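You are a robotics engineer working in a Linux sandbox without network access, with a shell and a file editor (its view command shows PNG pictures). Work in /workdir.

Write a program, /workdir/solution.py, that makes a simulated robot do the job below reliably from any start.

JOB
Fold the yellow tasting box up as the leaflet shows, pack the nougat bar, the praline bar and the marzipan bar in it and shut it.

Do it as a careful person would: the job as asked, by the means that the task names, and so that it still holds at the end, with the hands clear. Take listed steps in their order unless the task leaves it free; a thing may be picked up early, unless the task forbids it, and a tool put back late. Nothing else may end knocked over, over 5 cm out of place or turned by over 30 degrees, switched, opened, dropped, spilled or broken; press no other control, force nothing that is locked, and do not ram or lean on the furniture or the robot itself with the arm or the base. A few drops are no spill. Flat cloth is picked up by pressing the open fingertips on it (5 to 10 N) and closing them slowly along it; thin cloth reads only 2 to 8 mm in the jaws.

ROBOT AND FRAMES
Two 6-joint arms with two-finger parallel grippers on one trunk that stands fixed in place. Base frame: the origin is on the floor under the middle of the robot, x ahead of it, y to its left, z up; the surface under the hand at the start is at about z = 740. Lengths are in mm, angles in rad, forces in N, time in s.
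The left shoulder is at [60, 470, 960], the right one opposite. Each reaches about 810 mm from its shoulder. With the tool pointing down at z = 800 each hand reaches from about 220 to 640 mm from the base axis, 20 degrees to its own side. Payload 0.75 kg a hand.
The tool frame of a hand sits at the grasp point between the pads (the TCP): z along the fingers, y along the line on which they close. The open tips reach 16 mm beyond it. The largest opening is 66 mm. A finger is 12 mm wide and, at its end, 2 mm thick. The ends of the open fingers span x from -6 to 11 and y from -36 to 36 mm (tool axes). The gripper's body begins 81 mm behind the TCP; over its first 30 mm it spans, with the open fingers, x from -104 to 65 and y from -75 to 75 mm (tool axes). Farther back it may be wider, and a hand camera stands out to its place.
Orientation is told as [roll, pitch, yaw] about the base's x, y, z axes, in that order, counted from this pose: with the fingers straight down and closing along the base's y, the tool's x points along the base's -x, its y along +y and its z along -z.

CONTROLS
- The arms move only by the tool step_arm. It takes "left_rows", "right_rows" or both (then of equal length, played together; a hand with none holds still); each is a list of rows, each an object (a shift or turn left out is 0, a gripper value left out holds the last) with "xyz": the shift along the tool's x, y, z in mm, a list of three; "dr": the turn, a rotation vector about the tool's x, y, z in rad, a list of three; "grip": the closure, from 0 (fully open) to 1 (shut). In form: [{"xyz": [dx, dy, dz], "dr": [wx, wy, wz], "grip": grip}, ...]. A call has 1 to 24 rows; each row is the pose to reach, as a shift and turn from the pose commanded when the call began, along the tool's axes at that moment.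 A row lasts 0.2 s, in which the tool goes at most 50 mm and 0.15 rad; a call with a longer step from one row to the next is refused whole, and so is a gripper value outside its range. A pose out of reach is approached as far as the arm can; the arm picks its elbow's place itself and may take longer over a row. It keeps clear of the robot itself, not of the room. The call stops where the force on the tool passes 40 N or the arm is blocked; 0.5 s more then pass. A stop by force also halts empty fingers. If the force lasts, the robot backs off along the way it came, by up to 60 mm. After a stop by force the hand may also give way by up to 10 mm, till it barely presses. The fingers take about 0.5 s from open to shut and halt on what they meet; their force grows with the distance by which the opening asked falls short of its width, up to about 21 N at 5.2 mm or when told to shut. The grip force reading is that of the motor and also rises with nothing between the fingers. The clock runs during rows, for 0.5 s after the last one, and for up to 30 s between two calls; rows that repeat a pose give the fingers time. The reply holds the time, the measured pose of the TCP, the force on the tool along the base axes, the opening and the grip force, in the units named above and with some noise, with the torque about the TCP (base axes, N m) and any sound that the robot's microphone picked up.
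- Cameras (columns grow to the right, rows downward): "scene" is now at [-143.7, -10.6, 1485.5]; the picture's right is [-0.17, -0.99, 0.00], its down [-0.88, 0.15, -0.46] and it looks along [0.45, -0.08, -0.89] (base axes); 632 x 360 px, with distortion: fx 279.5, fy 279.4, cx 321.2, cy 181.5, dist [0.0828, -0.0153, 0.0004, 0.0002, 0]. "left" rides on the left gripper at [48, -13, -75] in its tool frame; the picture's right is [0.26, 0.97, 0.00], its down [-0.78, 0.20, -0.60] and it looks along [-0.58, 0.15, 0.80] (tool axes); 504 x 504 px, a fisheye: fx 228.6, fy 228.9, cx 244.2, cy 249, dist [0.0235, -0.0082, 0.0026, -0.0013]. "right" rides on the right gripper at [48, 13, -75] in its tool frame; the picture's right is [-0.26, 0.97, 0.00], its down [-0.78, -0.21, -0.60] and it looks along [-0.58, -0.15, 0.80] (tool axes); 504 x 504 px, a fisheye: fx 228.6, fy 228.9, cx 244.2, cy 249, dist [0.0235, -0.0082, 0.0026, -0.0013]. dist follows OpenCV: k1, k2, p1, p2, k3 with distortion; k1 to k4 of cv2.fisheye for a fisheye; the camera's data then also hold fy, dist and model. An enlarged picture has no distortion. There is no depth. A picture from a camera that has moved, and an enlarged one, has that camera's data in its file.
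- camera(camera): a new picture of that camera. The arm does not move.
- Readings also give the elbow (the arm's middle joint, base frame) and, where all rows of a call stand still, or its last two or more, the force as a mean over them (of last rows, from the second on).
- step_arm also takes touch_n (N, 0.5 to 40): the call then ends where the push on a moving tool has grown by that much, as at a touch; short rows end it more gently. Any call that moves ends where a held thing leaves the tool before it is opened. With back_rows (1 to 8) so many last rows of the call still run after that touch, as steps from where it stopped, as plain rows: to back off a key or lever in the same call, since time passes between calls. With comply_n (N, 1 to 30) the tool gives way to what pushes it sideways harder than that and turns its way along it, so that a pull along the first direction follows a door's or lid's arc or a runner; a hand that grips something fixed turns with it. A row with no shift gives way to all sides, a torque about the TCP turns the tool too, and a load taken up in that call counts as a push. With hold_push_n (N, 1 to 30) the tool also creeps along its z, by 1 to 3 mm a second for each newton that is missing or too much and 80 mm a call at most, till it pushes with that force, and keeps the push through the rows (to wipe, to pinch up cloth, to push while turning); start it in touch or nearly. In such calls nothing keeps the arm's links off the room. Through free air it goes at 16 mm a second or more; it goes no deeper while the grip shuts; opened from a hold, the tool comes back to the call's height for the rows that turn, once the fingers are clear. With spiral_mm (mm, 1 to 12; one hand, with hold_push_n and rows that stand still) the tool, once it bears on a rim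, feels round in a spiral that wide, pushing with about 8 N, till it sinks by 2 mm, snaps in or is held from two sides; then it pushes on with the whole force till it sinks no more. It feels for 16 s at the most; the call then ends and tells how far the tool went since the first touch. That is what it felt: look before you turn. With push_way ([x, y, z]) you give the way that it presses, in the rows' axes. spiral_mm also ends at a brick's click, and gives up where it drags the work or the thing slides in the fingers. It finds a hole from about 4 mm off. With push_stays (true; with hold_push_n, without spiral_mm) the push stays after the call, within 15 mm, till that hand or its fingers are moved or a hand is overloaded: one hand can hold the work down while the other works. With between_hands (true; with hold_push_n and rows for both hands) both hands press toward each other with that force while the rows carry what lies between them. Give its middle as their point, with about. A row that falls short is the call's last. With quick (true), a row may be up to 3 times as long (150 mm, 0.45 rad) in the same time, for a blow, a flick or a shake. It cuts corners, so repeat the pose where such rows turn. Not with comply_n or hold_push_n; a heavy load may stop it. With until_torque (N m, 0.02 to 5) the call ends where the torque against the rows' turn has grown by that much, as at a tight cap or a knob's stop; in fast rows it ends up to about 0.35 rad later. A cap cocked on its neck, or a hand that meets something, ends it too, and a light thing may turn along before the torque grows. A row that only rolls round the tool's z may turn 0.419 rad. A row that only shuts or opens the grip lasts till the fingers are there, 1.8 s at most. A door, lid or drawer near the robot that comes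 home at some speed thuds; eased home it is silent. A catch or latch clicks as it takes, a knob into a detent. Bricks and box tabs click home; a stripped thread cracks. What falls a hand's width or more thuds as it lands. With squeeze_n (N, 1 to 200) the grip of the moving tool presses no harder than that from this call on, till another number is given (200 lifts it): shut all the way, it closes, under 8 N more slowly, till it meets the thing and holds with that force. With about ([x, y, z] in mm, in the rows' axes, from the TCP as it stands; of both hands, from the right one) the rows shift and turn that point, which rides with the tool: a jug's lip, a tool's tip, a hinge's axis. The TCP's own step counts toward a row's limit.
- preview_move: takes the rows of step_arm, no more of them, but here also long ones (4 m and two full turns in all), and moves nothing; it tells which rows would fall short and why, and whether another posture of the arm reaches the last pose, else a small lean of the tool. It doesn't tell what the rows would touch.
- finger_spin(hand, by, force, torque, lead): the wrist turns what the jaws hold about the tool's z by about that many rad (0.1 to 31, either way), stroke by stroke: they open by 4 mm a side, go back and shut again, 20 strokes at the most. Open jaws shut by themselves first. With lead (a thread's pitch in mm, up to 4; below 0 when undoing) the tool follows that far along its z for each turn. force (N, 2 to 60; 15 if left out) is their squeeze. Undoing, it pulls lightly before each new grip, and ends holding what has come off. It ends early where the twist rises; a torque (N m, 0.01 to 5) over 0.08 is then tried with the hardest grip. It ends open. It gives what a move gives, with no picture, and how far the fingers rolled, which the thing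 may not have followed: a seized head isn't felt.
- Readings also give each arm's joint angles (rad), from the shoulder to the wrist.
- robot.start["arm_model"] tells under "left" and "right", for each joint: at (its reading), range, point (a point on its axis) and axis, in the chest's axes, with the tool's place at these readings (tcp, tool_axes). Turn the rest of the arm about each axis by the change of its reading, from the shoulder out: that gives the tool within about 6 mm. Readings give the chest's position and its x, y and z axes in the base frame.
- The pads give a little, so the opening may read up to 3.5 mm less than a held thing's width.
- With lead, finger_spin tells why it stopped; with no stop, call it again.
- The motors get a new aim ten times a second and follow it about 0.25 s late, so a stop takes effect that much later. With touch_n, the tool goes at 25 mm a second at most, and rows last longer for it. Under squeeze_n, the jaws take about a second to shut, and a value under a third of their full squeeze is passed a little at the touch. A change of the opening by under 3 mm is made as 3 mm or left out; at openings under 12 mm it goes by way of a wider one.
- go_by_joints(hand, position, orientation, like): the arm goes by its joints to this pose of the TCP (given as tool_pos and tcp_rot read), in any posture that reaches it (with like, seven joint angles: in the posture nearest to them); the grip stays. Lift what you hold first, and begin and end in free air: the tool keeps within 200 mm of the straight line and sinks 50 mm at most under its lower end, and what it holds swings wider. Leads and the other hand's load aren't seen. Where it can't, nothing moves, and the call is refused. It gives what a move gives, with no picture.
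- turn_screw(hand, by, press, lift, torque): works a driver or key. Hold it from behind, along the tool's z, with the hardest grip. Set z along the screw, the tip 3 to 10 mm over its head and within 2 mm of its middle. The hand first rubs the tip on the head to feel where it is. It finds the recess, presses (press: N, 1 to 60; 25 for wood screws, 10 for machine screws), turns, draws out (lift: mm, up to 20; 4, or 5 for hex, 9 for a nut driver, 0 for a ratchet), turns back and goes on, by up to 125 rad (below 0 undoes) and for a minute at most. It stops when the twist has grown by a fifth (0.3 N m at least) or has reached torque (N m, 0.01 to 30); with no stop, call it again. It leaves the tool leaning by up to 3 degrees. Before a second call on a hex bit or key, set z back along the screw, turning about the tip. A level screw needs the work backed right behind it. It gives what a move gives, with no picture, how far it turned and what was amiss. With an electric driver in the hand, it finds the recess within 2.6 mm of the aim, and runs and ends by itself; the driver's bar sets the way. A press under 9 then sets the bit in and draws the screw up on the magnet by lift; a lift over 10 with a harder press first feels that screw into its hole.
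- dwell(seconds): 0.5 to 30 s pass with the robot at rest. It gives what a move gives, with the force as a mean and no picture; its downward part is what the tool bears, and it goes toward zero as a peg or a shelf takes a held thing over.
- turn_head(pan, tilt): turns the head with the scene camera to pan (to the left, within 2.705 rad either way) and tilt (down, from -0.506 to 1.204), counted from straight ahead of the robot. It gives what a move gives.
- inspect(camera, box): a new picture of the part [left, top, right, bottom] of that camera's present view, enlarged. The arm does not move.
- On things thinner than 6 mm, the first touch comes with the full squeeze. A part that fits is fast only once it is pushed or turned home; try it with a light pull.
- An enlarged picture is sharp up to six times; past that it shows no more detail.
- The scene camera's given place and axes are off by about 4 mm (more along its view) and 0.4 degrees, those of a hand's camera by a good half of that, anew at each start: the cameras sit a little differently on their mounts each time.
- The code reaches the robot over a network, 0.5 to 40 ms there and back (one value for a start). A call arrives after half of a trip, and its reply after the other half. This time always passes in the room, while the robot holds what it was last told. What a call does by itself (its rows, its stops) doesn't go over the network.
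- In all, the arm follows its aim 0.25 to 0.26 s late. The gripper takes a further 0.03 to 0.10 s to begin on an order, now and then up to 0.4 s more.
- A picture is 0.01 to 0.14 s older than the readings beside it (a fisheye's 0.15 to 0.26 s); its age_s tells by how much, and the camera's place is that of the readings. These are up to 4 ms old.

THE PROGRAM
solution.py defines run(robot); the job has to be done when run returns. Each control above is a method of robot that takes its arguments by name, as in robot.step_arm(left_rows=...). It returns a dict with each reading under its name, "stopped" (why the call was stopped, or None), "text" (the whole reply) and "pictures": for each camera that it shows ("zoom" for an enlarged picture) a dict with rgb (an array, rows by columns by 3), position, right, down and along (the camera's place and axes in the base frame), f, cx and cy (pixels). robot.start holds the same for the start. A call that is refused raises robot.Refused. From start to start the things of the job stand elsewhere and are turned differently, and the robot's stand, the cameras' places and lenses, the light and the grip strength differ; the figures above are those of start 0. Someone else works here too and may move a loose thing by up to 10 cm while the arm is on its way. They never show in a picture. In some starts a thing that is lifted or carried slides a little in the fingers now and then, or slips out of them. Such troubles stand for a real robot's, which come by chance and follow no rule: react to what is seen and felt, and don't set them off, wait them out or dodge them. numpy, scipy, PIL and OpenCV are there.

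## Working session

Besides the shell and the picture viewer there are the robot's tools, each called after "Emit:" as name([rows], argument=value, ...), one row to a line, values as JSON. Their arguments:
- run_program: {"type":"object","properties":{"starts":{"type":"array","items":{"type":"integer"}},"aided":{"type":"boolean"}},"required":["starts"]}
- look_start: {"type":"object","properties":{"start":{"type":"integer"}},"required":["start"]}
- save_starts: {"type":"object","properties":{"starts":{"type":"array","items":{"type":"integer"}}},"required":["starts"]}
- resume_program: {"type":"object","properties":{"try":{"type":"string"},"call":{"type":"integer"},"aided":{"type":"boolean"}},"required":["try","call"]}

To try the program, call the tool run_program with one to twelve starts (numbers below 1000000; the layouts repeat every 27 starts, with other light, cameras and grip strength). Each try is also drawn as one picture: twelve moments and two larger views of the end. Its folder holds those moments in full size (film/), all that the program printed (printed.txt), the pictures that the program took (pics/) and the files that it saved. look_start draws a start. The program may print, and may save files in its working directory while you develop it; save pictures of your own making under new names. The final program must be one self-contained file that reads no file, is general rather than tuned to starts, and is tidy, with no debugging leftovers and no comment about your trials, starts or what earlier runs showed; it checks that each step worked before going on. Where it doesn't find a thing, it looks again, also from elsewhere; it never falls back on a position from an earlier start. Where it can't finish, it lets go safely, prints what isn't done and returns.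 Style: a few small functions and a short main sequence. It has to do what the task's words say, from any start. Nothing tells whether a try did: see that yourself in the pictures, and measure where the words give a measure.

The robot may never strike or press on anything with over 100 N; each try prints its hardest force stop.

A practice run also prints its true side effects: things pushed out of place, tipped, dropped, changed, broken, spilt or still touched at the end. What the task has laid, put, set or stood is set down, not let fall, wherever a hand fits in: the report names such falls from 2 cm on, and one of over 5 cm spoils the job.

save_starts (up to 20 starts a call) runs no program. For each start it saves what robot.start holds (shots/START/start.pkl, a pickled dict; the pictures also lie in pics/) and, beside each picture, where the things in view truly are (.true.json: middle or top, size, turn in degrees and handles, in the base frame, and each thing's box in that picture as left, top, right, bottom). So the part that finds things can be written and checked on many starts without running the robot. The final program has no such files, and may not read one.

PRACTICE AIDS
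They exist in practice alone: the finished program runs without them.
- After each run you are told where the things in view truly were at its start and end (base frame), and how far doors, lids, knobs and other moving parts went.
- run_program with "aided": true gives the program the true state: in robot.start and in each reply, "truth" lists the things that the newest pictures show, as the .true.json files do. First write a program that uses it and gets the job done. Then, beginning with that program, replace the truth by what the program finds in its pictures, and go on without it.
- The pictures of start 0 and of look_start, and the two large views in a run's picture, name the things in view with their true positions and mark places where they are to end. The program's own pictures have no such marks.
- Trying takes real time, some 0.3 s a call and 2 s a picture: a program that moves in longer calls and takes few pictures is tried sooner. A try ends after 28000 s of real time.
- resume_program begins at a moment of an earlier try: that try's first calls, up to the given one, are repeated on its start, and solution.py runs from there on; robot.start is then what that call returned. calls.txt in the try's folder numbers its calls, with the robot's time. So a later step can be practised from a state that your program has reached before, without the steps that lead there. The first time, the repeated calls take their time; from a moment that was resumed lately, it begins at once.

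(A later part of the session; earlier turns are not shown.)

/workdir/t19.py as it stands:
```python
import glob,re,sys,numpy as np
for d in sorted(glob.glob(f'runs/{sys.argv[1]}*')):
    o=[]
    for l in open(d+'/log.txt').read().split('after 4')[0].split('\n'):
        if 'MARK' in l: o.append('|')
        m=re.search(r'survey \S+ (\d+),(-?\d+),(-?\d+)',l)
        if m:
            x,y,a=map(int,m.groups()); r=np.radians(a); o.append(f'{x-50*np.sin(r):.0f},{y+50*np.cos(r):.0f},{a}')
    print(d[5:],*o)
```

```bash
cd /workdir; python3 sm.py 093; python3 t19.py 093
```

```text
093_start4 #23slide #38slide #53slide #66slide #79slide #92slide #108side=82 #150side=82 #179ear=85 #196ear=83 #212ear=83 #229ear=83 #245slide #256raise {right hand out of reach, approached as far as the arm can: r} {right hand out of reach, approached as far as the arm can: r} <<out of reach [(raise_front, 1047), (slide_under, 949), (settle, 263)]>> {right hand out of reach, approached as far as the arm can: r} #277raise {right hand out of reach, approached as far as the arm can: r} <<out of reach [(raise_front, 1047), (slide_under, 948), (_fmove, 1620)]>> #297slide #310raise {right hand out of reach, approached as far as the arm can: r} <<out of reach [(raise_front, 1047), (slide_under, 948), (_fmove, 1620)]>> #330raise {right hand out of reach, approached as far as the arm can: r} <<out of reach [(raise_front, 1047), (slide_under, 948), (_fmove, 1620)]>> 
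   #350 EXC #350 EXC [('experiment', 1649), ('steps', 1602), ('fold_front', 1429), ('fold', 1380), ('persist', 1375)] Trouble('raise_front has failed four times')
093_start7 #24aside #40slide #53slide #68slide #83slide #99side <<stopped in row 5 (right hand):  at 40 N  [(fold_side, 994), (pry, 955), (_fmove, 1620)]>> #119side <<stopped in row 5 (right hand):  at 40 N  [(fold_side, 994), (pry, 955), (_fmove, 1620)]>> #139side=84 #179side=82 #205ear=85 #222ear=85 #238ear=84 #255ear=83 #271slide #281raise #305bend #323lock <<stopped in row 2 (right hand):  at 40 N  [(lock_front, 1120), (roll_front, 1106), (track, 254)]>> #347slide #358lock #394slide #406back #426onlid=56(mis0.33!) #454slide #466onlid=95(mis0.32!) #500onlid=96(mis0.38!) #534slide #548in #573in #599in #624slide #638shut <<stopped in row 4 (left hand):  at 52 N  [(shut_lid, 1207), (move, 248), (_p, 1646)]>>=41/68(mis0.42!) 
   #674 EXC #674 EXC [('experiment', 1649), ('steps', 1602), ('shut', 1455), ('persist', 1372), ('survey', 1582), ('survey', 720)] Trouble('the box is not found')
093_start8 #22aside #42aside #59aside #74slide #87slide #102slide #115slide #128slide #141slide #154slide #170side=82 #212side=85 #241ear=86 #258ear=86 #274ear=84 #291ear=84 #307slide #317raise {right hand out of reach, approached as far as the arm can: r} {right hand out of reach, approached as far as the arm can: r} <<out of reach [(raise_front, 1047), (slide_under, 949), (settle, 263)]>> {right hand out of reach, approached as far as the arm can: r}(mis0.38!) #340slide #352raise {right hand out of reach, approached as far as the arm can: r} {right hand out of reach, approached as far as the arm can: r} <<out of reach [(raise_front, 1047), (slide_under, 949), (settle, 263)]>> {right hand out of reach, approached as far as the arm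 can: r}(mis0.39!) #375slide #385raise {right hand out of reach, approached as far as the arm can: r} {right hand out of reach, approached as far as the arm can: r} <<out of reach [(raise_front, 1047), (slide_under, 949), (settle, 263)]>> {right hand out of reach, approached as far as the arm can: r} {right hand out of reach, approached as far as the arm can: r} 
   #403 EXC 1380), ('persist', 1371), ('attempt', 1588), ('attempt', 1352), ('park', 800), ('_p', 1646), ('play', 345)] Trouble('a move fell short: out of reach')
093_start11 #22aside #39aside <<the right hand cannot reach there [(put_aside, 1280), (pick, 1262), (move, 248)]>> #55aside <<the right hand cannot reach there [(put_aside, 1280), (pick, 1262), (move, 248)]>> #71aside <<the right hand cannot reach there [(put_aside, 1280), (pick, 1262), (move, 248)]>> #87aside <<the right hand cannot reach there [(put_aside, 1280), (pick, 1262), (move, 248)]>> #103aside <<the right hand cannot reach there [(put_aside, 1280), (pick, 1262), (move, 248)]>> 
   #117 EXC #117 EXC [('experiment', 1649), ('steps', 1602), ('lay_out', 1411), ('clear_table', 1392)] Trouble('the praline bar cannot be put aside')
093_start12 #23slide #36slide #51slide #66slide #79slide #92slide #105slide #118slide 
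   #131 EXC #131 EXC [('experiment', 1649), ('steps', 1602), ('lay_out', 1412), ('set_out', 1364)] Trouble('the box cannot be brought into place')
093_start13 #23slide #36slide #49slide #64slide #77slide #90slide #106side <<stopped in row 5 (right hand):  at 41 N  [(fold_side, 994), (pry, 955), (_fmove, 1620)]>> #126side <<stopped in row 5 (right hand):  at 40 N  [(fold_side, 994), (pry, 955), (_fmove, 1620)]>> #146side <<stopped in row 5 (right hand):  at 40 N  [(fold_side, 994), (pry, 955), (_fmove, 1620)]>> #166side <<stopped in row 4 (right hand):  at 47 N  [(fold_side, 998), (slide_under, 948), (_fmove, 1620)]>> 
   #193 EXC #193 EXC [('experiment', 1649), ('steps', 1602), ('fold_sides', 1418), ('fold', 1380), ('persist', 1375)] Trouble('fold_side has failed four times')
093_start11 456,87,4 |
093_start12 418,93,147 | 432,5,147 438,3,-101 440,-3,-97 438,-4,-94 434,-3,-94 432,0,-92
093_start13 411,-96,165 | 433,-4,164 424,4,-141 438,-1,-97 435,-1,-94 431,2,-92 | 430,2,-93 429,3,-93 429,3,-93 423,9,-96
093_start4 472,-5,7 | 432,2,-82 431,9,-83 428,4,-86 425,2,-88 | 425,8,-88 427,6,-89 | 427,6,-89 427,6,-89 427,8,-89 428,11,-88 | 468,-2,-89 469,-11,-86 471,-9,-86 466,-4,-90 466,-6,-90 467,-7,-90
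093_start7 466,151,15 | 429,6,17 424,-0,-87 | 425,-0,-87 424,-0,-88 424,3,-89 425,2,-89 | 427,2,-88 427,2,-88 427,2,-89 427,4,-89 | 465,1,-90 472,5,-89 475,10,-85 502,22,-78 467,1,-90 466,10,-91 |
093_start8 511,119,-33 | 437,9,-34 437,7,-79 435,18,-82 429,12,-83 428,10,-85 427,8,-86 | 429,11,-88 428,9,-87 | 427,7,-86 428,7,-86 426,8,-87 426,9,-87 | 469,4,-90 469,5,-90 469,8,-89
```

```bash
cd /workdir; wc -l src/*.py; cat src/a_head.py src/b_arm.py
```

```text
   84 src/a_head.py
  262 src/b_arm.py
   93 src/c_see.py
  204 src/d_box.py
  146 src/e_find.py
  422 src/f_fold.py
  100 src/g_bars.py
  162 src/h_main.py
 1473 total
"""Fold the tasting box, pack the three bars and shut it, with two soft-jointed arms."""
import re
from contextlib import suppress
from itertools import product
from types import SimpleNamespace

import cv2
import numpy as np
from scipy.optimize import least_squares
from scipy.spatial.transform import Rotation

# Lengths are in mm. Poses are 4 x 4 matrices. A hand's frame has the tool's axes and its
# origin between the fingertips.
X, Y, Z = np.eye(3)
TABLE = 740.0
ON_CARD = TABLE + 4.8  # the height of a leaning hand whose fingertips press on the flat blank
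TIP = np.array([3.3, 0.0, 15.2])  # from the TCP


class Trouble(Exception):
    """Something did not work."""


def require(condition, complaint):
    if not condition:
        raise Trouble(complaint)


# ---------------------------------------------------------------- geometry

def unit(v):
    return np.asarray(v, float) / np.linalg.norm(v)


def shift(*v):
    m = np.eye(4)
    m[:3, 3] = np.ravel(v)
    return m


def turn(vector, about=(0, 0, 0)):
    """The turn by a rotation vector about a point."""
    m = np.eye(4)
    m[:3, :3] = cv2.Rodrigues(np.asarray(vector, float))[0]
    m[:3, 3] = about - m[:3, :3] @ about
    return m


def spin(axis, degrees, about=(0, 0, 0)):
    return turn(unit(axis) * np.radians(degrees), about)


def inv(m):
    return np.linalg.inv(m)


def rotvec(m):
    return Rotation.from_matrix(m[:3, :3]).as_rotvec()


def apply(m, points):
    return np.asarray(points, float) @ m[:3, :3].T + m[:3, 3]


def between(a, b, t):
    m = turn(rotvec(b @ inv(a)) * t) @ a
    m[:3, 3] = a[:3, 3] + t * (b[:3, 3] - a[:3, 3])
    return m


def hand_pose(point, along, across, part=(0, 0, 0)):
    """The hand pose with its fingers along `along`, its y near `across` and `part` at `point`."""
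    z = unit(along)
    x = unit(np.cross(across, z))
    m = shift(point)
    m[:3, :3] = np.column_stack([x, np.cross(z, x), z])
    return m @ shift(-np.asarray(part, float))


def lean(tilt, heading):
    """Straight down, leant by `tilt` degrees toward `heading` degrees."""
    t, h = np.radians([tilt, heading])
    return np.array([np.sin(t) * np.cos(h), np.sin(t) * np.sin(h), -np.cos(t)])



# ---------------------------------------------------------------- arms

LOW = np.array([-3.0, -1.75, 0.30, -2.95, 0.12, -2.95])
HIGH = np.array([3.0, 1.17, 3.05, 2.95, 2.10, 2.95])
BODY = np.array([(20, 75, -90), (20, -75, -90), (-20, 75, -90), (-20, -75, -90), (62, 0, -90), (-107, 25, -97),
                 (-107, -25, -97)])  # the outermost corners of a gripper's body
FINGER = np.array([(x * s, y, z) for x, thick, z in ((6, 2, 0), (30, 36, -56), (30, 60, -86)) for y in (0, thick)
                   for s in (1, -1)])  # the corners of a finger, from its pad outward
STIFFNESS = np.array([43, 265, 227, 10, 37, 10]) * 1e3  # N mm a radian
# How far the command has to lead each joint against its friction, going forward and going back.
FRICTION = np.array([[3, 1, 3, 3, 2, 3], [-3, -38, -10, -3, -8, -3]]) * 1e-3
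TRIM = np.array([60, 25, 20, 100, 40, 50]) * 1e-3  # the most that is added to make up for a lag


def links(side, q):
    """The frames of the six joints and of the hand; side is 1 on the right, -1 on the left."""
    steps = (shift(60, -470 * side, 960) @ turn(Z * side * q[0]), turn(Y * q[1]),
             shift(60, 0, 300) @ turn(Y * q[2]), shift(0, 0, 300) @ turn(Z * side * q[3]),
             turn(Y * q[4]), turn(Z * side * q[5]), shift(200 * Z + TIP))
    frames = [steps[0]]
    for step in steps[1:]:
        frames.append(frames[-1] @ step)
    return frames


def joint_axes(side, q):
    """The direction of each joint's axis and a point on it."""
    frames = links(side, q)[:6]
    return (np.array([m[:3, :3] @ a for m, a in zip(frames, (Z * side, Y, Y, Z * side, Y, Z * side))]),
            np.array([m[:3, 3] for m in frames]))


def jacobian(side, q, point):
    axes, pivots = joint_axes(side, q)
    return np.cross(axes, point - pivots).T


def solve(side, pose):
    """The joint angles for a hand pose, with the elbow up and the wrist bent forward."""
    w = apply(pose, -200 * Z - TIP) - [60, -470 * side, 960]
    upper, crook = np.hypot(60, 300), np.arctan2(60, 300)
    d = min(np.linalg.norm(w), upper + 299.9)
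    waist = np.arctan2(w[1], w[0])
    shoulder = (np.arctan2(np.hypot(w[0], w[1]), w[2]) - crook
                - np.arccos((upper ** 2 + d ** 2 - 300 ** 2) / (2 * upper * d)))
    elbow = np.pi + crook - np.arccos((upper ** 2 + 300 ** 2 - d ** 2) / (600 * upper))
    m = inv(turn(Z * waist) @ turn(Y * (shoulder + elbow))) @ pose
    return np.array([side * waist, shoulder, elbow, side * np.arctan2(m[1, 2], m[0, 2]),
                     np.arccos(np.clip(m[2, 2], -1, 1)), side * np.arctan2(m[2, 1], -m[2, 0])])


def leeway(q):
    """How far the joints are from the nearest of their limits."""
    return min((q - LOW).min(), (HIGH - q).min())


def headroom(pose):
    """How far the gripper's body is above the table."""
    return apply(pose, BODY)[:, 2].min() - TABLE


def short_steps(rows):
    """The hands' commands row by row after the first, with rows put in where a step is too long."""
    result = []
    for old, new in zip(rows, rows[1:]):
        pairs = [(a, b, gap) for (a, _), (b, gap) in zip(old, new)]
        count = 1 + int(max(max(np.linalg.norm(b[:3, 3] - a[:3, 3]) / 46, np.linalg.norm(rotvec(b @ inv(a))) / 0.145)
                            for a, b, _ in pairs))
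        result += [[(between(a, b, (i + 1) / count), gap) for a, b, gap in pairs] for i in range(count)]
    return result


class Arm:
    """One arm. Goals are true hand poses; `error` is the joints' true angle less their reading.

    A path is a list of (joint goal, strain, opening); the strain is the extra command that makes
    the soft joints push with a force.
    """

    def __init__(self, rig, name):
        self.rig, self.name, self.side = rig, name, 1 if name == "right" else -1
        self.error, self.opening, self.friction = np.zeros(6), self.gap(), FRICTION.copy()
        self.take_readings()

    def take_readings(self):
        """At the start and after a stop the robot's command is about the one that keeps the hand where it is."""
        self.goal, self.lead, self.strain = self.read_joints(), self.friction.mean(0), np.zeros(6)
        self.command, self.unsure = links(self.side, self.goal + self.lead)[-1], True

    def set_command(self):
        """Tells the robot outright the command from which the rows are counted."""
        angles = Rotation.from_matrix(self.command[:3, :3] * [-1, 1, -1]).as_euler("xyz")
        self.rig.call("go_by_joints", hand=self.name, position=apply(self.command, -TIP).tolist(),
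                      orientation=angles.tolist(), like=list(self.rig.reply[self.name + "_joint angles"]))
        self.unsure = False

    def read_pose(self):
        reply = self.rig.reply
        m = shift(reply[self.name + "_tool_pos"])
        m[:3, :3] = Rotation.from_euler("xyz", reply[self.name + "_tcp_rot"]).as_matrix() * [-1, 1, -1]
        return m @ shift(TIP)

    def read_joints(self):
        return solve(self.side, self.read_pose())

    def pose(self):
        """Where the hand is."""
        return links(self.side, self.read_joints() + self.error)[-1]

    def aim(self):
        """Where the hand was last sent."""
        return links(self.side, self.goal + self.error)[-1]

    def lag(self):
        return np.linalg.norm((self.aim() - self.pose())[:3, 3])

    def gap(self):
        return self.rig.reply[self.name + "_finger_gap"]

    def line(self, poses, speed=80, forces=(0, 0, 0), part=(0, 0, 0), gaps=None, trim=0):
        """The path along straight lines through the poses, `part` pushing with a force at each."""
        path, a, start, opening = [], self.aim(), self.strain, self.opening
        gaps = np.broadcast_to(opening if gaps is None else gaps, len(poses))
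        for b, force, gap in zip(poses, np.broadcast_to(forces, (len(poses), 3)), gaps):
            end = force @ jacobian(self.side, solve(self.side, b), apply(b, part)) / STIFFNESS + trim
            length = np.linalg.norm(b[:3, 3] - a[:3, 3]) + 250 * np.abs(end - start).max()
            count = int(max(length / (0.2 * speed), np.linalg.norm(rotvec(b @ inv(a))) / min(0.13, speed / 600))) + 1
            for t in np.arange(1, count + 1) / count:
                path.append((solve(self.side, between(a, b, t)) - self.error, start + t * (end - start),
                             opening + t * (gap - opening)))
            a, start, opening = b, end, gap
        return path

    def swing(self, pose, gap=None):
        """The path on which the fingertips go straight to the pose and the wrist's joints turn evenly."""
        first, last = self.goal + self.error, solve(self.side, pose)
        a, b = self.aim()[:3, 3], pose[:3, 3]
        count = int(max(np.linalg.norm(b - a) / 40, np.abs(last - first)[3:].max() / 0.13)) + 1
        joints = np.linspace(first, last, count + 1)
        for q, point in zip(joints[:-1], np.linspace(a, b, count + 1)):
            for _ in range(4):
                tip = links(self.side, q)[-1][:3, 3]
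                j = jacobian(self.side, q, tip)[:, :3]
                q[:3] += np.linalg.solve(j.T @ j + 400 * np.eye(3), j.T @ (point - tip))
        return [(q - self.error, np.zeros(6), self.opening if gap is None else gap) for q in joints[1:]]

    def commands(self, path):
        """The poses and openings to command for a path, each joint led by its friction."""
        if (min(leeway(row[0]) for row in path) < min(0, leeway(self.goal) - 0.01)
                or min(headroom(links(self.side, row[0] + self.error)[-1]) for row in path) < 5):
            raise Trouble(f"the {self.name} hand cannot reach there")
        track = []
        for q, strain, self.opening in path:
            step = q + strain - self.goal - self.strain
            share = np.clip(np.abs(step) / 0.002, 0, 1)
            self.lead += share * (np.where(step > 0, *self.friction) - self.lead)
            self.goal, self.strain = q, strain
            track.append((links(self.side, q + strain + self.lead)[-1], self.opening))
        return track

    def move(self, *poses, speed=80, forces=(0, 0, 0), part=(0, 0, 0), gaps=None, **options):
        self.rig.play({self: self.line(poses, speed, forces, part, gaps)}, **options)

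    def track(self, poses, forces=(0, 0, 0), gaps=None):
        """Goes through the poses one by one and pushes the harder the more the hand lags."""
        trim, gaps = np.zeros(6), np.broadcast_to(self.opening if gaps is None else gaps, len(poses))
        for pose, force, gap in zip(poses, np.broadcast_to(forces, (len(poses), 3)), gaps):
            self.rig.play({self: self.line([pose], 50, force, gaps=gap, trim=trim)})
            trim = np.clip(trim + 0.65 * (self.goal - self.read_joints()), -TRIM, TRIM)

    def settle(self):
        """Makes up for what the free hand still lacks of its goal."""
        for _ in range(3):
            if self.lag() < 2:
                break
            self.lead += np.clip(self.goal - self.read_joints(), -0.02, 0.02)
            self.jaws(self.opening, rows=1)

    def rise(self, height=90):
        """Eases off and lifts the hand straight up to a height over the table."""
        here = self.aim()
        self.move(here, shift(0, 0, max(0, TABLE + height - here[2, 3])) @ here, speed=120)

    def press(self, force):
        """Pushes where the hand is; a stop by force only means that it pushes hard enough."""
        here = self.aim()
        try:
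            self.move(here, forces=force, rest=1)
        except Trouble:
            self.move(here, forces=0.6 * np.asarray(force))

    def travel(self, pose, gap=None, **options):
        self.rig.play({self: self.swing(pose, gap)}, **options)

    def jaws(self, gap, rows=3, **options):
        self.rig.play({self: [(self.goal, self.strain, gap)] * rows}, **options)


class Rig:
    """The robot with its latest readings."""

    def __init__(self, robot):
        self.robot, self.reply, self.clicks = robot, robot.start, 0
        self.box, self.place = None, None  # the box and where it is meant to stand
        self.scene, self.lift = None, 0.0  # the scene camera's data and how much higher it is than told
        self.arms = self.left, self.right = Arm(self, "left"), Arm(self, "right")

    def other(self, arm):
        return self.left if arm is self.right else self.right

    def call(self, control, **arguments):
        try:
            reply = getattr(self.robot, control)(**arguments)
        except self.robot.Refused as why:
            raise Trouble(f"{control} was refused: {why}") from why
        if "left_tool_pos" in reply:
            self.reply = reply
        self.clicks += " ".join(re.findall("heard:.*", reply["text"])).count("click")
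        return reply

    def feel_friction(self):
        """Rocks all joints a little, to learn how far they lag."""
        middles = {arm: arm.goal for arm in self.arms}
        for turn_number in range(7):
            back = turn_number % 2
            self.play({arm: [(q + (0.5 - back) * 0.02 * k, np.zeros(6), arm.opening) for k in (1, 2, 2)]
                       for arm, q in middles.items()})
            for arm in middles:
                arm.friction[back] += 0.35 * (arm.goal - arm.read_joints()) * [0, 1, 1, 0, 1, 0]

    def send(self, arms, steps, options):
        rows = {}
        for arm, track in zip(arms, zip(*steps)):
            moves = [(shift(TIP) @ inv(arm.command) @ m @ shift(-TIP), gap) for m, gap in track]
            rows[arm.name + "_rows"] = [dict(xyz=m[:3, 3].tolist(), dr=rotvec(m).tolist(),
                                             grip=float(np.clip(1 - gap / 66, 0, 1))) for m, gap in moves]
        reply = self.call("step_arm", **rows, **options)
        for arm, (command, _) in zip(arms, steps[-1]):
            arm.command = command
        return reply

    def play(self, paths, rest=0, **options):
        """Runs paths, one for each arm given, side by side, and rests for so many rows."""
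        arms, count = list(paths), max(len(path) for path in paths.values()) + rest
        steps = list(zip(*[arm.commands(path + path[-1:] * (count - len(path))) for arm, path in paths.items()]))
        while steps:
            steps = short_steps([[(arm.command, 0) for arm in arms]] + steps)
            reply = self.send(arms, steps[:24], options)
            slipped = re.search(r"row (\d+).*left the tool", reply["stopped"] or "")
            short = max(map(float, re.findall(r"short by ([\d.]+) mm", reply["text"])), default=0)
            if slipped:
                idle = [arm for arm in self.arms if arm not in arms]
                steps, arms = [step + [(arm.command, arm.opening) for arm in idle] for step in steps], arms + idle
                for arm in arms:
                    arm.command, arm.unsure = links(arm.side, arm.read_joints() + arm.friction.mean(0))[-1], True
            elif reply["stopped"] or short > 3:
                for arm in self.arms if reply["stopped"] else arms:
                    arm.take_readings()
                raise Trouble(f"a move fell short: {reply['stopped'] or 'out of reach'}")
            steps = steps[max(int(slipped[1]) - 1, 1) if slipped else 24:]
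```

```bash
cd /workdir; cat src/f_fold.py
```

```text
# ---------------------------------------------------------------- handling the box

def park(*arms):
    """Lifts the hands together and takes them out of the scene camera's way."""
    rig = arms[0].rig
    for _ in range(3):
        heights = np.array([arm.aim()[2, 3] - TABLE for arm in arms])
        lifts = np.clip(200 - heights, 0, max(0, 90 - heights.min()))
        rig.play({arm: arm.line([arm.aim(), shift(lift * Z) @ arm.aim()], 120) for arm, lift in zip(arms, lifts)})
        if max(arm.lag() for arm in arms) < 25:
            break
        for arm in arms:
            arm.take_readings()
    rig.play({arm: arm.swing(hand_pose([300, -400 * arm.side, 980], -Z, Y)) for arm in arms})
    for arm in arms:
        if arm.unsure:
            arm.set_command()


def approach(arm, pose, gap):
    arm.travel(pose, gap, rest=1)
    look(arm)


def offset(box, goal):
    """How far the box is from a pose, in mm and in degrees."""
    return np.linalg.norm(goal[:2, 3] - box.pose[:2, 3]), np.degrees(rotvec(goal @ inv(box.pose))[2])


def shove(rig, goal):
    """Slides the flat blank to a pose under the fingertips of both hands, turning it 65 degrees at most.

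    The height at which they touch it corrects each camera's distance from its fingertips.
    """
    box, arms = rig.box, (rig.left, rig.right)
    step = apply(goal, MIDDLE) - apply(box.pose, MIDDLE)
    angle = np.clip(offset(box, goal)[1], -65, 65) * (np.linalg.norm(step) < 80)
    step -= 0.2 * abs(angle) * X  # the pressing arms creep forward as they turn
    ways = [box.pose] + [shift(step) @ box.pose @ spin(Z, a, MIDDLE) for a in np.linspace(0, angle, 5)]
    spots = np.mgrid[-65:66:13, -85:196:20, 2:3].reshape(3, -1).T
    points, tracks = np.array([apply(way, spots) for way in ways]), {}
    for arm in arms:
        stretch = np.linalg.norm(points[..., :2] - [280, -550 * arm.side], axis=2)
        best = (stretch + 3 * np.maximum(abs(points[..., 0] - 395) - 80, 0)).max(0).argmin()
        tracks[arm] = [hand_pose(point, lean(23, 90 * arm.side), Y) for point in points[:, best]]
        approach(arm, shift(0, 0, 55) @ tracks[arm][0], 0)
        tracks[arm][0][:3, 3] = apply(box.pose, spots[best])
    rig.play({arm: arm.line([poses[0], poses[0]], forces=[0 * Z, -11 * Z]) for arm, poses in tracks.items()})
    for arm in arms:
        arm.mount[:3, 3] *= 1 + 0.006 * np.clip(arm.pose()[2, 3] - ON_CARD, -8, 8)
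    for i in range(1, len(ways)):
        steps = {arm: poses[i][:3, 3] - poses[i - 1][:3, 3] for arm, poses in tracks.items()}
        count = int(max(np.linalg.norm(step) for step in steps.values()) / 14) + 1
        paths = {}
        for arm, poses in tracks.items():
            force = 2.5 * steps[arm] / (np.linalg.norm(steps[arm]) + 2) - 11 * Z
            paths[arm] = [arm.line([between(poses[i - 1], poses[i], (k + 1) / count)], forces=force)[-1] for k in range(count)]
        rig.play(paths)
    box.pose = ways[-1]


def take_box(rig):
    """Pinches the locked front wall or, before that, a side; gives the arm."""
    box = rig.box
    if box.locked:
        arm, grip = rig.right, hand_pose([0, -58, 17], -Z - 0.2 * X, -Y)
    else:
        arm = rig.left if box.angles["left side"] > 60 else rig.right
        grip = hand_pose([84 * arm.side, -25, 19], lean(8, 90 + 90 * arm.side), -X)
    approach(arm, shift(70 * Z) @ box.pose @ grip, 36)
    arm.move(box.pose @ grip)
    arm.jaws(0, rows=6, squeeze_n=8)
    require(1 < arm.gap() < 13, "the wall is not in the hand")
    return arm


def release(arm):
    arm.jaws(arm.gap() + 22, squeeze_n=200)
    arm.rise(80)


def rock_back(rig):
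    """Rocks the box from its lid back onto its base, by the inside of the front wall."""
    def at(angle):
        return hand_pose(apply(rig.box.pose @ spin(X, angle, crease("back wall")[0]), 162 * Y), lean(25, 90), Y)

    approach(rig.right, shift(40 * Z) @ at(90), 0)
    rig.right.move(*map(at, range(100, 156, 11)), speed=40, rest=3)
    rig.box.lid_down = False


def slide(rig, goal):
    """Takes a step toward a pose: the box is put on its base, or moved flat, or moved by a wall."""
    box = rig.box
    if box.lid_down:
        rock_back(rig)
    elif box.angles["right side"] < 60:
        shove(rig, goal)
    else:
        arm = take_box(rig)
        arm.move(*[between(box.pose, goal, t) @ inv(box.pose) @ arm.aim() for t in np.linspace(0, 1, 6)], speed=60)
        arm.settle()
        box.pose = goal
        release(arm)


def hold(arm, x, y, tilt=30, force=17, propped=False):
    """Presses the box onto the table with the shut fingertips; while it is propped up, a look would mislead."""
    at = arm.rig.box.hands(lean(tilt, 90 + 90 * arm.side), -X)
    arm.travel(at(x, y, 65), 0, rest=1)
    if not propped:
        look(arm)
    arm.move(at(x, y, 12), at(x, y, 2))
    arm.press(-force * Z)


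class Finger:
    """The outer finger of an open hand, placed by its tip's distance out from a crease and its height."""

    def __init__(self, arm, name, tilt=48, along=0):
        point, axis = crease(name)
        self.arm, self.box, self.tilt = arm, arm.rig.box, tilt
        self.origin, self.out = point * [1, 1, 0] + along * axis, np.cross(Z, axis)
        self.flip = -1 if self.out[0] > 0.5 else 1

    def part(self, gap=66):
        return (gap / 2 + 0.5) * self.flip * Y

    def at(self, distance, height, gap=66):
        at = self.box.hands(-self.vector(90 - self.tilt), self.flip * self.out, self.part(gap))
        return at(self.origin + distance * self.out + height * Z)

    def place(self):
        """The tip's distance and height as they are."""
        tip = apply(inv(self.box.pose) @ self.arm.pose(), self.part()) - self.origin
        return tip @ self.out, tip[2]

    def vector(self, degrees):
        return np.cos(np.radians(degrees)) * self.out + np.sin(np.radians(degrees)) * Z

    def behind(self, degrees, radius, gap=66):
        """The pose in which the tip touches the back of a panel that is folded so far."""
        point = radius * self.vector(degrees) + CARD / 2 * (Z + self.vector(degrees - 90))
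        return self.at(point @ self.out, point[2], gap)

    def move(self, poses, forces=((0, 0, 0),), speed=50):
        """Goes through the poses, pushing with forces that are given in the box's frame."""
        self.arm.move(*poses, forces=[self.box.way(force) for force in forces], part=self.part(), speed=speed)

    def land(self, distance):
        """Comes down close over the table and looks."""
        self.arm.travel(self.at(distance + 3, 55), 66)
        self.arm.move(self.at(distance, 13), rest=1)
        look(self.arm)

    def slide_under(self, start, end):
        self.move([self.at(start, 2), self.at(end, 2)])
        self.arm.settle()

    def pry(self, edge, lever, angles):
        """Lifts flat card by the tip's friction on its edge, round a hinge that is `lever` away."""
        self.land(edge + 10)
        self.move([self.at(edge + 6.5, 1)])
        self.move([self.at(edge + 5, -3), self.at(edge, -3)], [-2 * Z, -2 * Z - 3 * self.out], 25)
        self.move([self.at(edge, 5)], [-3 * self.out], 6)
        require(self.place()[0] < edge + 4, "the finger has not reached the card")
        arc = [(lever - 1) * self.vector(a) for a in angles]
        self.move([self.at(edge - lever + p @ self.out, 1 + p[2]) for p in arc],
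                  [0.7 * self.vector(a + 90) - 3 * self.vector(a) for a in angles], 60)

    def sweep(self, top, radius, seconds):
        """Bends the panel that lies on the finger to `top` degrees and holds it there, so that it keeps a bend."""
        for force in 4, 7, 10, 13:
            self.move([self.at(radius - 4, 15)], [force * Z])
            if self.place()[1] > 11:
                break
        self.arm.track([self.at(radius - 4, 14, gap) for gap in (52, 38, 24)], 3 * Z, (52, 38, 24))
        self.arm.track([self.behind(a, radius, 24) for a in [*range(55, top - 8, 15), top, top]])
        self.arm.rig.call("dwell", seconds=seconds)
        self.arm.move(self.at(-5, radius + 5, 24), self.at(12, 44, 24), self.at(40, 62, 24))


# ---------------------------------------------------------------- folding

# Where the box stands for the steps: with its lid away from the robot, or to the left.
NEAR, ACROSS = on_table(370, 0, -90), on_table(385, -55)
FAR = on_table(413, 0, -90)  # here a hand fits between the robot and the flat front wall
# While the jaws roll the front wall: the inner fingertip's y and z in the box's frame, its push along both, the opening.
ROLL = np.array([(-78, 58, 0, 0, 44), (-60, 61, 0.8, 0, 44), (-47, 56, 1.2, -1.5, 44), (-39, 46, 0.8, -3, 44),
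                 (-36, 36, 0, -5, 44), (-36, 28, 0, -6, 44), (-37, 26, -0.3, -5, 33), (-38, 20, -0.5, -4, 30),
                 (-38, 12, 0, -3, 29)])
# The angles of the back wall, the lid and the hand, and how far up the lid it pushes.
CLOSING = [(55, 5, 50, 70), (78, 12, 50, 65), (88, 32, 45, 60), (90, 50, 36, 57), (90, 60, 29, 56), (90, 66, 28, 60)]


def fold_side(rig, arm):
    """Folds up the side by that arm. The flat blank is first tipped up, which lets the fingers under."""
    other, name = rig.other(arm), arm.name + " side"
    finger = Finger(arm, name)
    if rig.box.angles[other.name + " side"] < 40:
        hold(other, -103 * arm.side, 0, 18, 13)
        lifter = Finger(arm, name, 18)
        lifter.pry(37, 200, [*range(4, 52, 6), 52, *range(46, 12, -6)])
        lifter.move([lifter.at(55, 55)])
        arm.travel(finger.at(55, 55))
        finger.move([finger.at(50, 10)], speed=80)
        finger.slide_under(48, 24)
        other.rise(35)
        hold(other, -38 * arm.side, 20, 25, propped=True)
        rig.box.angles.update({name: 9, other.name + " side": 15})
        look(arm, 8)
    else:
        hold(other, -38 * arm.side, 20)
        finger.land(50)
        finger.slide_under(48, 24)
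    finger.sweep(141, 27, 15)


def fold_ear(rig, arm, end):
    """Pinches an ear from above and twists it far in; end is -1 at the front and 1 at the back."""
    box, side, name = rig.box, arm.name + " side", f"{arm.name} {'front' if end < 0 else 'back'} ear"

    def at(angle, flip, height=99):
        point = [arm.side * height, end * (92 - 0.21 * (height - 99)), CARD / 2]
        return (box.frames()[side] @ spin(crease(name)[1], angle, crease(name)[0])
                @ hand_pose(point, [-arm.side, 0.21 * end, 0], flip * Z))

    def twists(first, last, flip):
        return [a for a in np.linspace(first, last, 40) if leeway(solve(arm.side, at(a, flip)) - arm.error) > 0.05]

    hold(rig.other(arm), -38 * arm.side, -20 * end)
    flip = max((1, -1), key=lambda f: len(twists(0, 165, f)))
    require(len(twists(0, 165, flip)) > 35, f"the {name} is out of reach")
    angles = twists(box.angles[name], 165, flip)
    approach(arm, at(angles[0], flip, 140), 30)
    arm.move(at(angles[0], flip))
    arm.jaws(0, squeeze_n=200)
    require(1 < arm.gap() < 6, f"the {name} is not in the hand")
    box.angles.update({side: 86, name: 84})
    arm.move(*[at(a, flip) for a in np.linspace(angles[0], angles[-1], 9)[1:]], speed=100, rest=10)
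    box.angles[side] = 90
    arm.move(*[at(a, flip) for a in np.linspace(angles[-1], 88, 5)[1:]], speed=100)
    arm.jaws(20)
    arm.move(at(88, flip, 150))
    box.angles[side] = 83


def raise_front(rig):
    """Lifts the box by a side to get a finger under the front wall, and bends that up."""
    left, finger = take_box(rig), Finger(rig.right, "front wall", 18, 12)
    finger.land(88)
    held = left.aim()
    left.move(shift(28 * Z) @ held)
    finger.move([finger.at(84, 5)])
    finger.tilt = 46
    finger.slide_under(58, 56)
    left.move(shift(12 * Z) @ held)
    release(left)
    hold(left, -38, 22, propped=True)
    finger.tilt = 33
    arc = ((8, 55), (16, 38), (35, 29), (55, 27), (75, 27), (97, 27))
    finger.move([finger.behind(*step) for step in arc],
                [2.2 * finger.vector(a + 90) - np.cos(np.radians(a)) * finger.out for a, _ in arc])
    rig.call("dwell", seconds=1)
    finger.move([finger.at(20, 25), finger.at(62, 22)], speed=80)
    rig.box.angles.update({"front wall": 48, "wall top": 5})


def face_front(rig, name, most):
    """Measures the front wall and another crease with the right hand's camera, which sees them from the end."""
    rig.right.travel(rig.box.hands(-Z - 0.36 * X, -Y)(45, -40, 100), 40, rest=1)
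    look(rig.right, ranges={"front wall": range(20, 95, 2), name: range(0, most, 8)})


def bend_inner_wall(rig):
    """Pinches the inner wall and bends it inward; unbent, its crease is too stiff to be rolled."""
    box, right = rig.box, rig.right

    def at(wall, inner, reach=6):
        point = [45, -61.5, CARD / 2] + 37 * lean(90 + wall, -90) + reach * lean(90 + inner, -90)
        return box.hands(lean(90 - max(inner, 65), 90) - 0.36 * X, -Y)(point)

    hold(rig.left, -38, 22)
    face_front(rig, "wall top", 70)
    if box.angles["wall top"] < 30:
        angles = box.angles["front wall"], box.angles["front wall"] + box.angles["wall top"]
        right.move(shift(20 * Z) @ at(*angles, 65), at(*angles, 60), at(*angles))
        right.settle()
        right.jaws(0, squeeze_n=200)
        require(1 < right.gap() < 6, "the inner wall is not in the hand")
        right.move(at(45, 85), at(40, 105), at(36, 124), forces=[-5 * Z, -8 * Z, -8 * Z], speed=50, rest=10)
        right.move(at(48, 100))
        right.jaws(30)
        right.move(at(48, 100, 60))
        box.angles.update({"front wall": 43, "wall top": 49})
        face_front(rig, "wall top", 70)
    require(box.angles["wall top"] >= 30, "the inner wall does not stay bent")


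def hold_front(arm, x=0, y=-49, heading=90):
    """Lays the broad side of the shut fingers on the front wall, with the tips beyond it."""
    at = arm.rig.box.hands(lean(62, heading), -lean(90, heading))
    approach(arm, at([x, y, 80] - 30 * lean(90, heading)), 0)
    arm.move(at(x, y, 52), at(x, y, 42))
    arm.settle()


def roll_front(rig):
    """Rolls the inner wall over the ears between the jaws, and keeps it pinched."""
    box, right, at = rig.box, rig.right, rig.box.hands(-Z - 0.2 * X, -Y)
    hold(rig.left, -38, 22)
    face_front(rig, "inner wall", 125)
    if box.angles["front wall"] < 75:
        right.move(at(45, -132, 95), at(45, -129, 58), gaps=44)
        right.track([at(45, y - gap / 2, z) for y, z, _, _, gap in ROLL], [box.way(0, *f) for f in ROLL[:, 2:4]], ROLL[:, 4])
    else:
        right.move(at(45, -54, 60), at(45, -54, 12))
    for _ in range(3):
        right.move(at(45, -54, 9), at(45, -57, 9), gaps=[22, 0], rest=6)
        if right.gap() < 10.5:
            break
    require(6 < right.gap() < 18, "the inner wall has not come down")
    box.angles.update({**LOCKED, "wall top": 70, "inner wall": 110})


def lock_front(rig):
    """While the right hand pinches the rolled wall, the left presses on it till its tabs click."""
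    box, left, clicks = rig.box, rig.left, rig.clicks
    roll_front(rig)
    left.move(left.aim(), left.aim() @ shift(-70 * Z), shift(0, 90, 20) @ left.aim() @ shift(-70 * Z), speed=120)
    left.travel(box.hands(lean(62, 12), -X)(-170, -70, 85))
    hold_front(left, -52, -45, 12)
    for force, squeeze in (10, 8), (14, 8), (2, 200), (14, 200), (18, 4):
        rig.right.jaws(0, squeeze_n=squeeze)
        left.press(box.way(0, force / 12, -force))
        if rig.clicks > clicks:
            break
    require(rig.clicks > clicks, "the tabs have not clicked")
    box.angles.update(LOCKED)
    box.locked = True
    rig.right.jaws(36, squeeze_n=200)


def bend_on_lid(rig, arm, name, top, spot, heading):
    """Bends a wing or the flap, while the other hand has rocked the box onto its lid and presses that down."""
    box, other, finger = rig.box, rig.other(arm), Finger(arm, name)
    at = box.hands(lean(33, heading), lean(90, heading) * (1 if heading > 135 else -1))

    def arc(first, last):
        return [at(apply(spin(X, a, crease("back wall")[0]), [*spot, 2])) for a in np.linspace(first, last, 5)]

    arm.travel(finger.at(84, 55), 66)
    approach(other, arc(70, 13)[0], 0)
    other.move(*arc(70, 13), speed=50)
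    finger.move([finger.at(80, 13), finger.at(30, 13), finger.at(12, 5)])
    arm.settle()
    other.move(*arc(13, 0), speed=50)
    other.press(-14 * Z)
    box.lid_down, box.angles[name] = True, max(box.angles[name], 24)
    look(arm, 10)
    finger.move([finger.at(14, 1)], [-Z])
    finger.sweep(top, 22, 5)


def on_lid(wall, lid, reach=85, off=0):
    """A point on the lid's outer face and the way to push there, both in the box's frame."""
    shape = Box(np.eye(4))
    shape.angles.update({"back wall": wall, "lid": lid})
    frame = shape.frames()["lid"]
    return apply(frame, [0, 99.7 + reach, -off]), frame[:3, 2]


def raise_back(rig):
    """Tips the tray to get the left hand under the lid, and pushes the back wall upright by the lid."""
    box, left, right, at = rig.box, rig.left, take_box(rig), rig.box.hands(lean(50, -90), Y)
    points, ways = zip(*[on_lid(wall, wall / 20, 70) for wall in (30, 45, 60, 75, 88)])
    approach(left, at(0, 270, 90), 0)
    held = right.aim()
    right.move(box.pose @ spin(X, 14, -63 * Y) @ inv(box.pose) @ held)
    left.move(at(0, 260, 20), at(0, 218, 20))
    right.move(held)
    right.jaws(0, squeeze_n=200)
    right.press(box.way(0, 2, -10))
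    left.move(at(0, 195, 25), *[at(p) for p in points], forces=[0 * Z] + [2 * box.way(w) for w in ways], speed=70, rest=5)
    left.move(*[at(p) for p in points[:1:-1]], at(on_lid(45, 0, off=35)[0]), at(0, 240, 120))
    box.angles.update({"back wall": 39, "lid": 2})
    release(right)


def shut_lid(rig):
    """The left hand brings the lid over and backs the box; the right guides the flap in behind the front wall."""
    box, left, right = rig.box, rig.left, rig.right
    guide = box.hands(lean(24, 90), Y, 1.7 * Y)

    def pusher(wall, lid, tilt, reach, off=0):
        return box.hands(lean(tilt, -90), Y, -33 * Y)(on_lid(wall, lid, reach, off)[0])

    def push(steps, wall, lid):
        left.move(*[pusher(*step) for step in steps], part=-33 * Y, speed=60, rest=1,
                  forces=[2.5 * box.way(on_lid(*step[:2])[1]) for step in steps])
        box.angles.update({"back wall": wall, "lid": lid})

    hold_front(right)
    right.press(box.way(0, 4, -14))
    approach(left, box.hands(lean(50, -90), Y)(0, 270, 90), 66)
    left.move(pusher(30, 0, 50, 130, 15), pusher(35, 0, 50, 75, 10))
    push(CLOSING[:3], 87, 35)
    look(left)
    push(CLOSING[3:], 90, 67)
    right.move(right.aim(), shift(10 * Z) @ right.aim() @ shift(-40 * Z), shift(box.way(0, -95, 80)) @ right.aim())
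    right.travel(guide(0, -150, 90))
    right.move(guide(0, -92, 47), rest=1)
    look(right)
    right.track([guide(0, y, 47) for y in (-80, -62, -53, -47, -46)], [box.way(0, f, 0) for f in (0, 1, 2, 2, 2)])
    start = left.aim()
    left.move(shift(-16 * Z) @ start, forces=box.way(0, -3, -6), speed=30)
    right.move(guide(0, -60, 49), speed=8)
    right.move(guide(0, -90, 70))
    left.move(shift(-21 * Z) @ start, forces=box.way(0, -1, -7), rest=10)
    box.angles.update({"back wall": 88, "lid": 93, "lid flap": 86})
```

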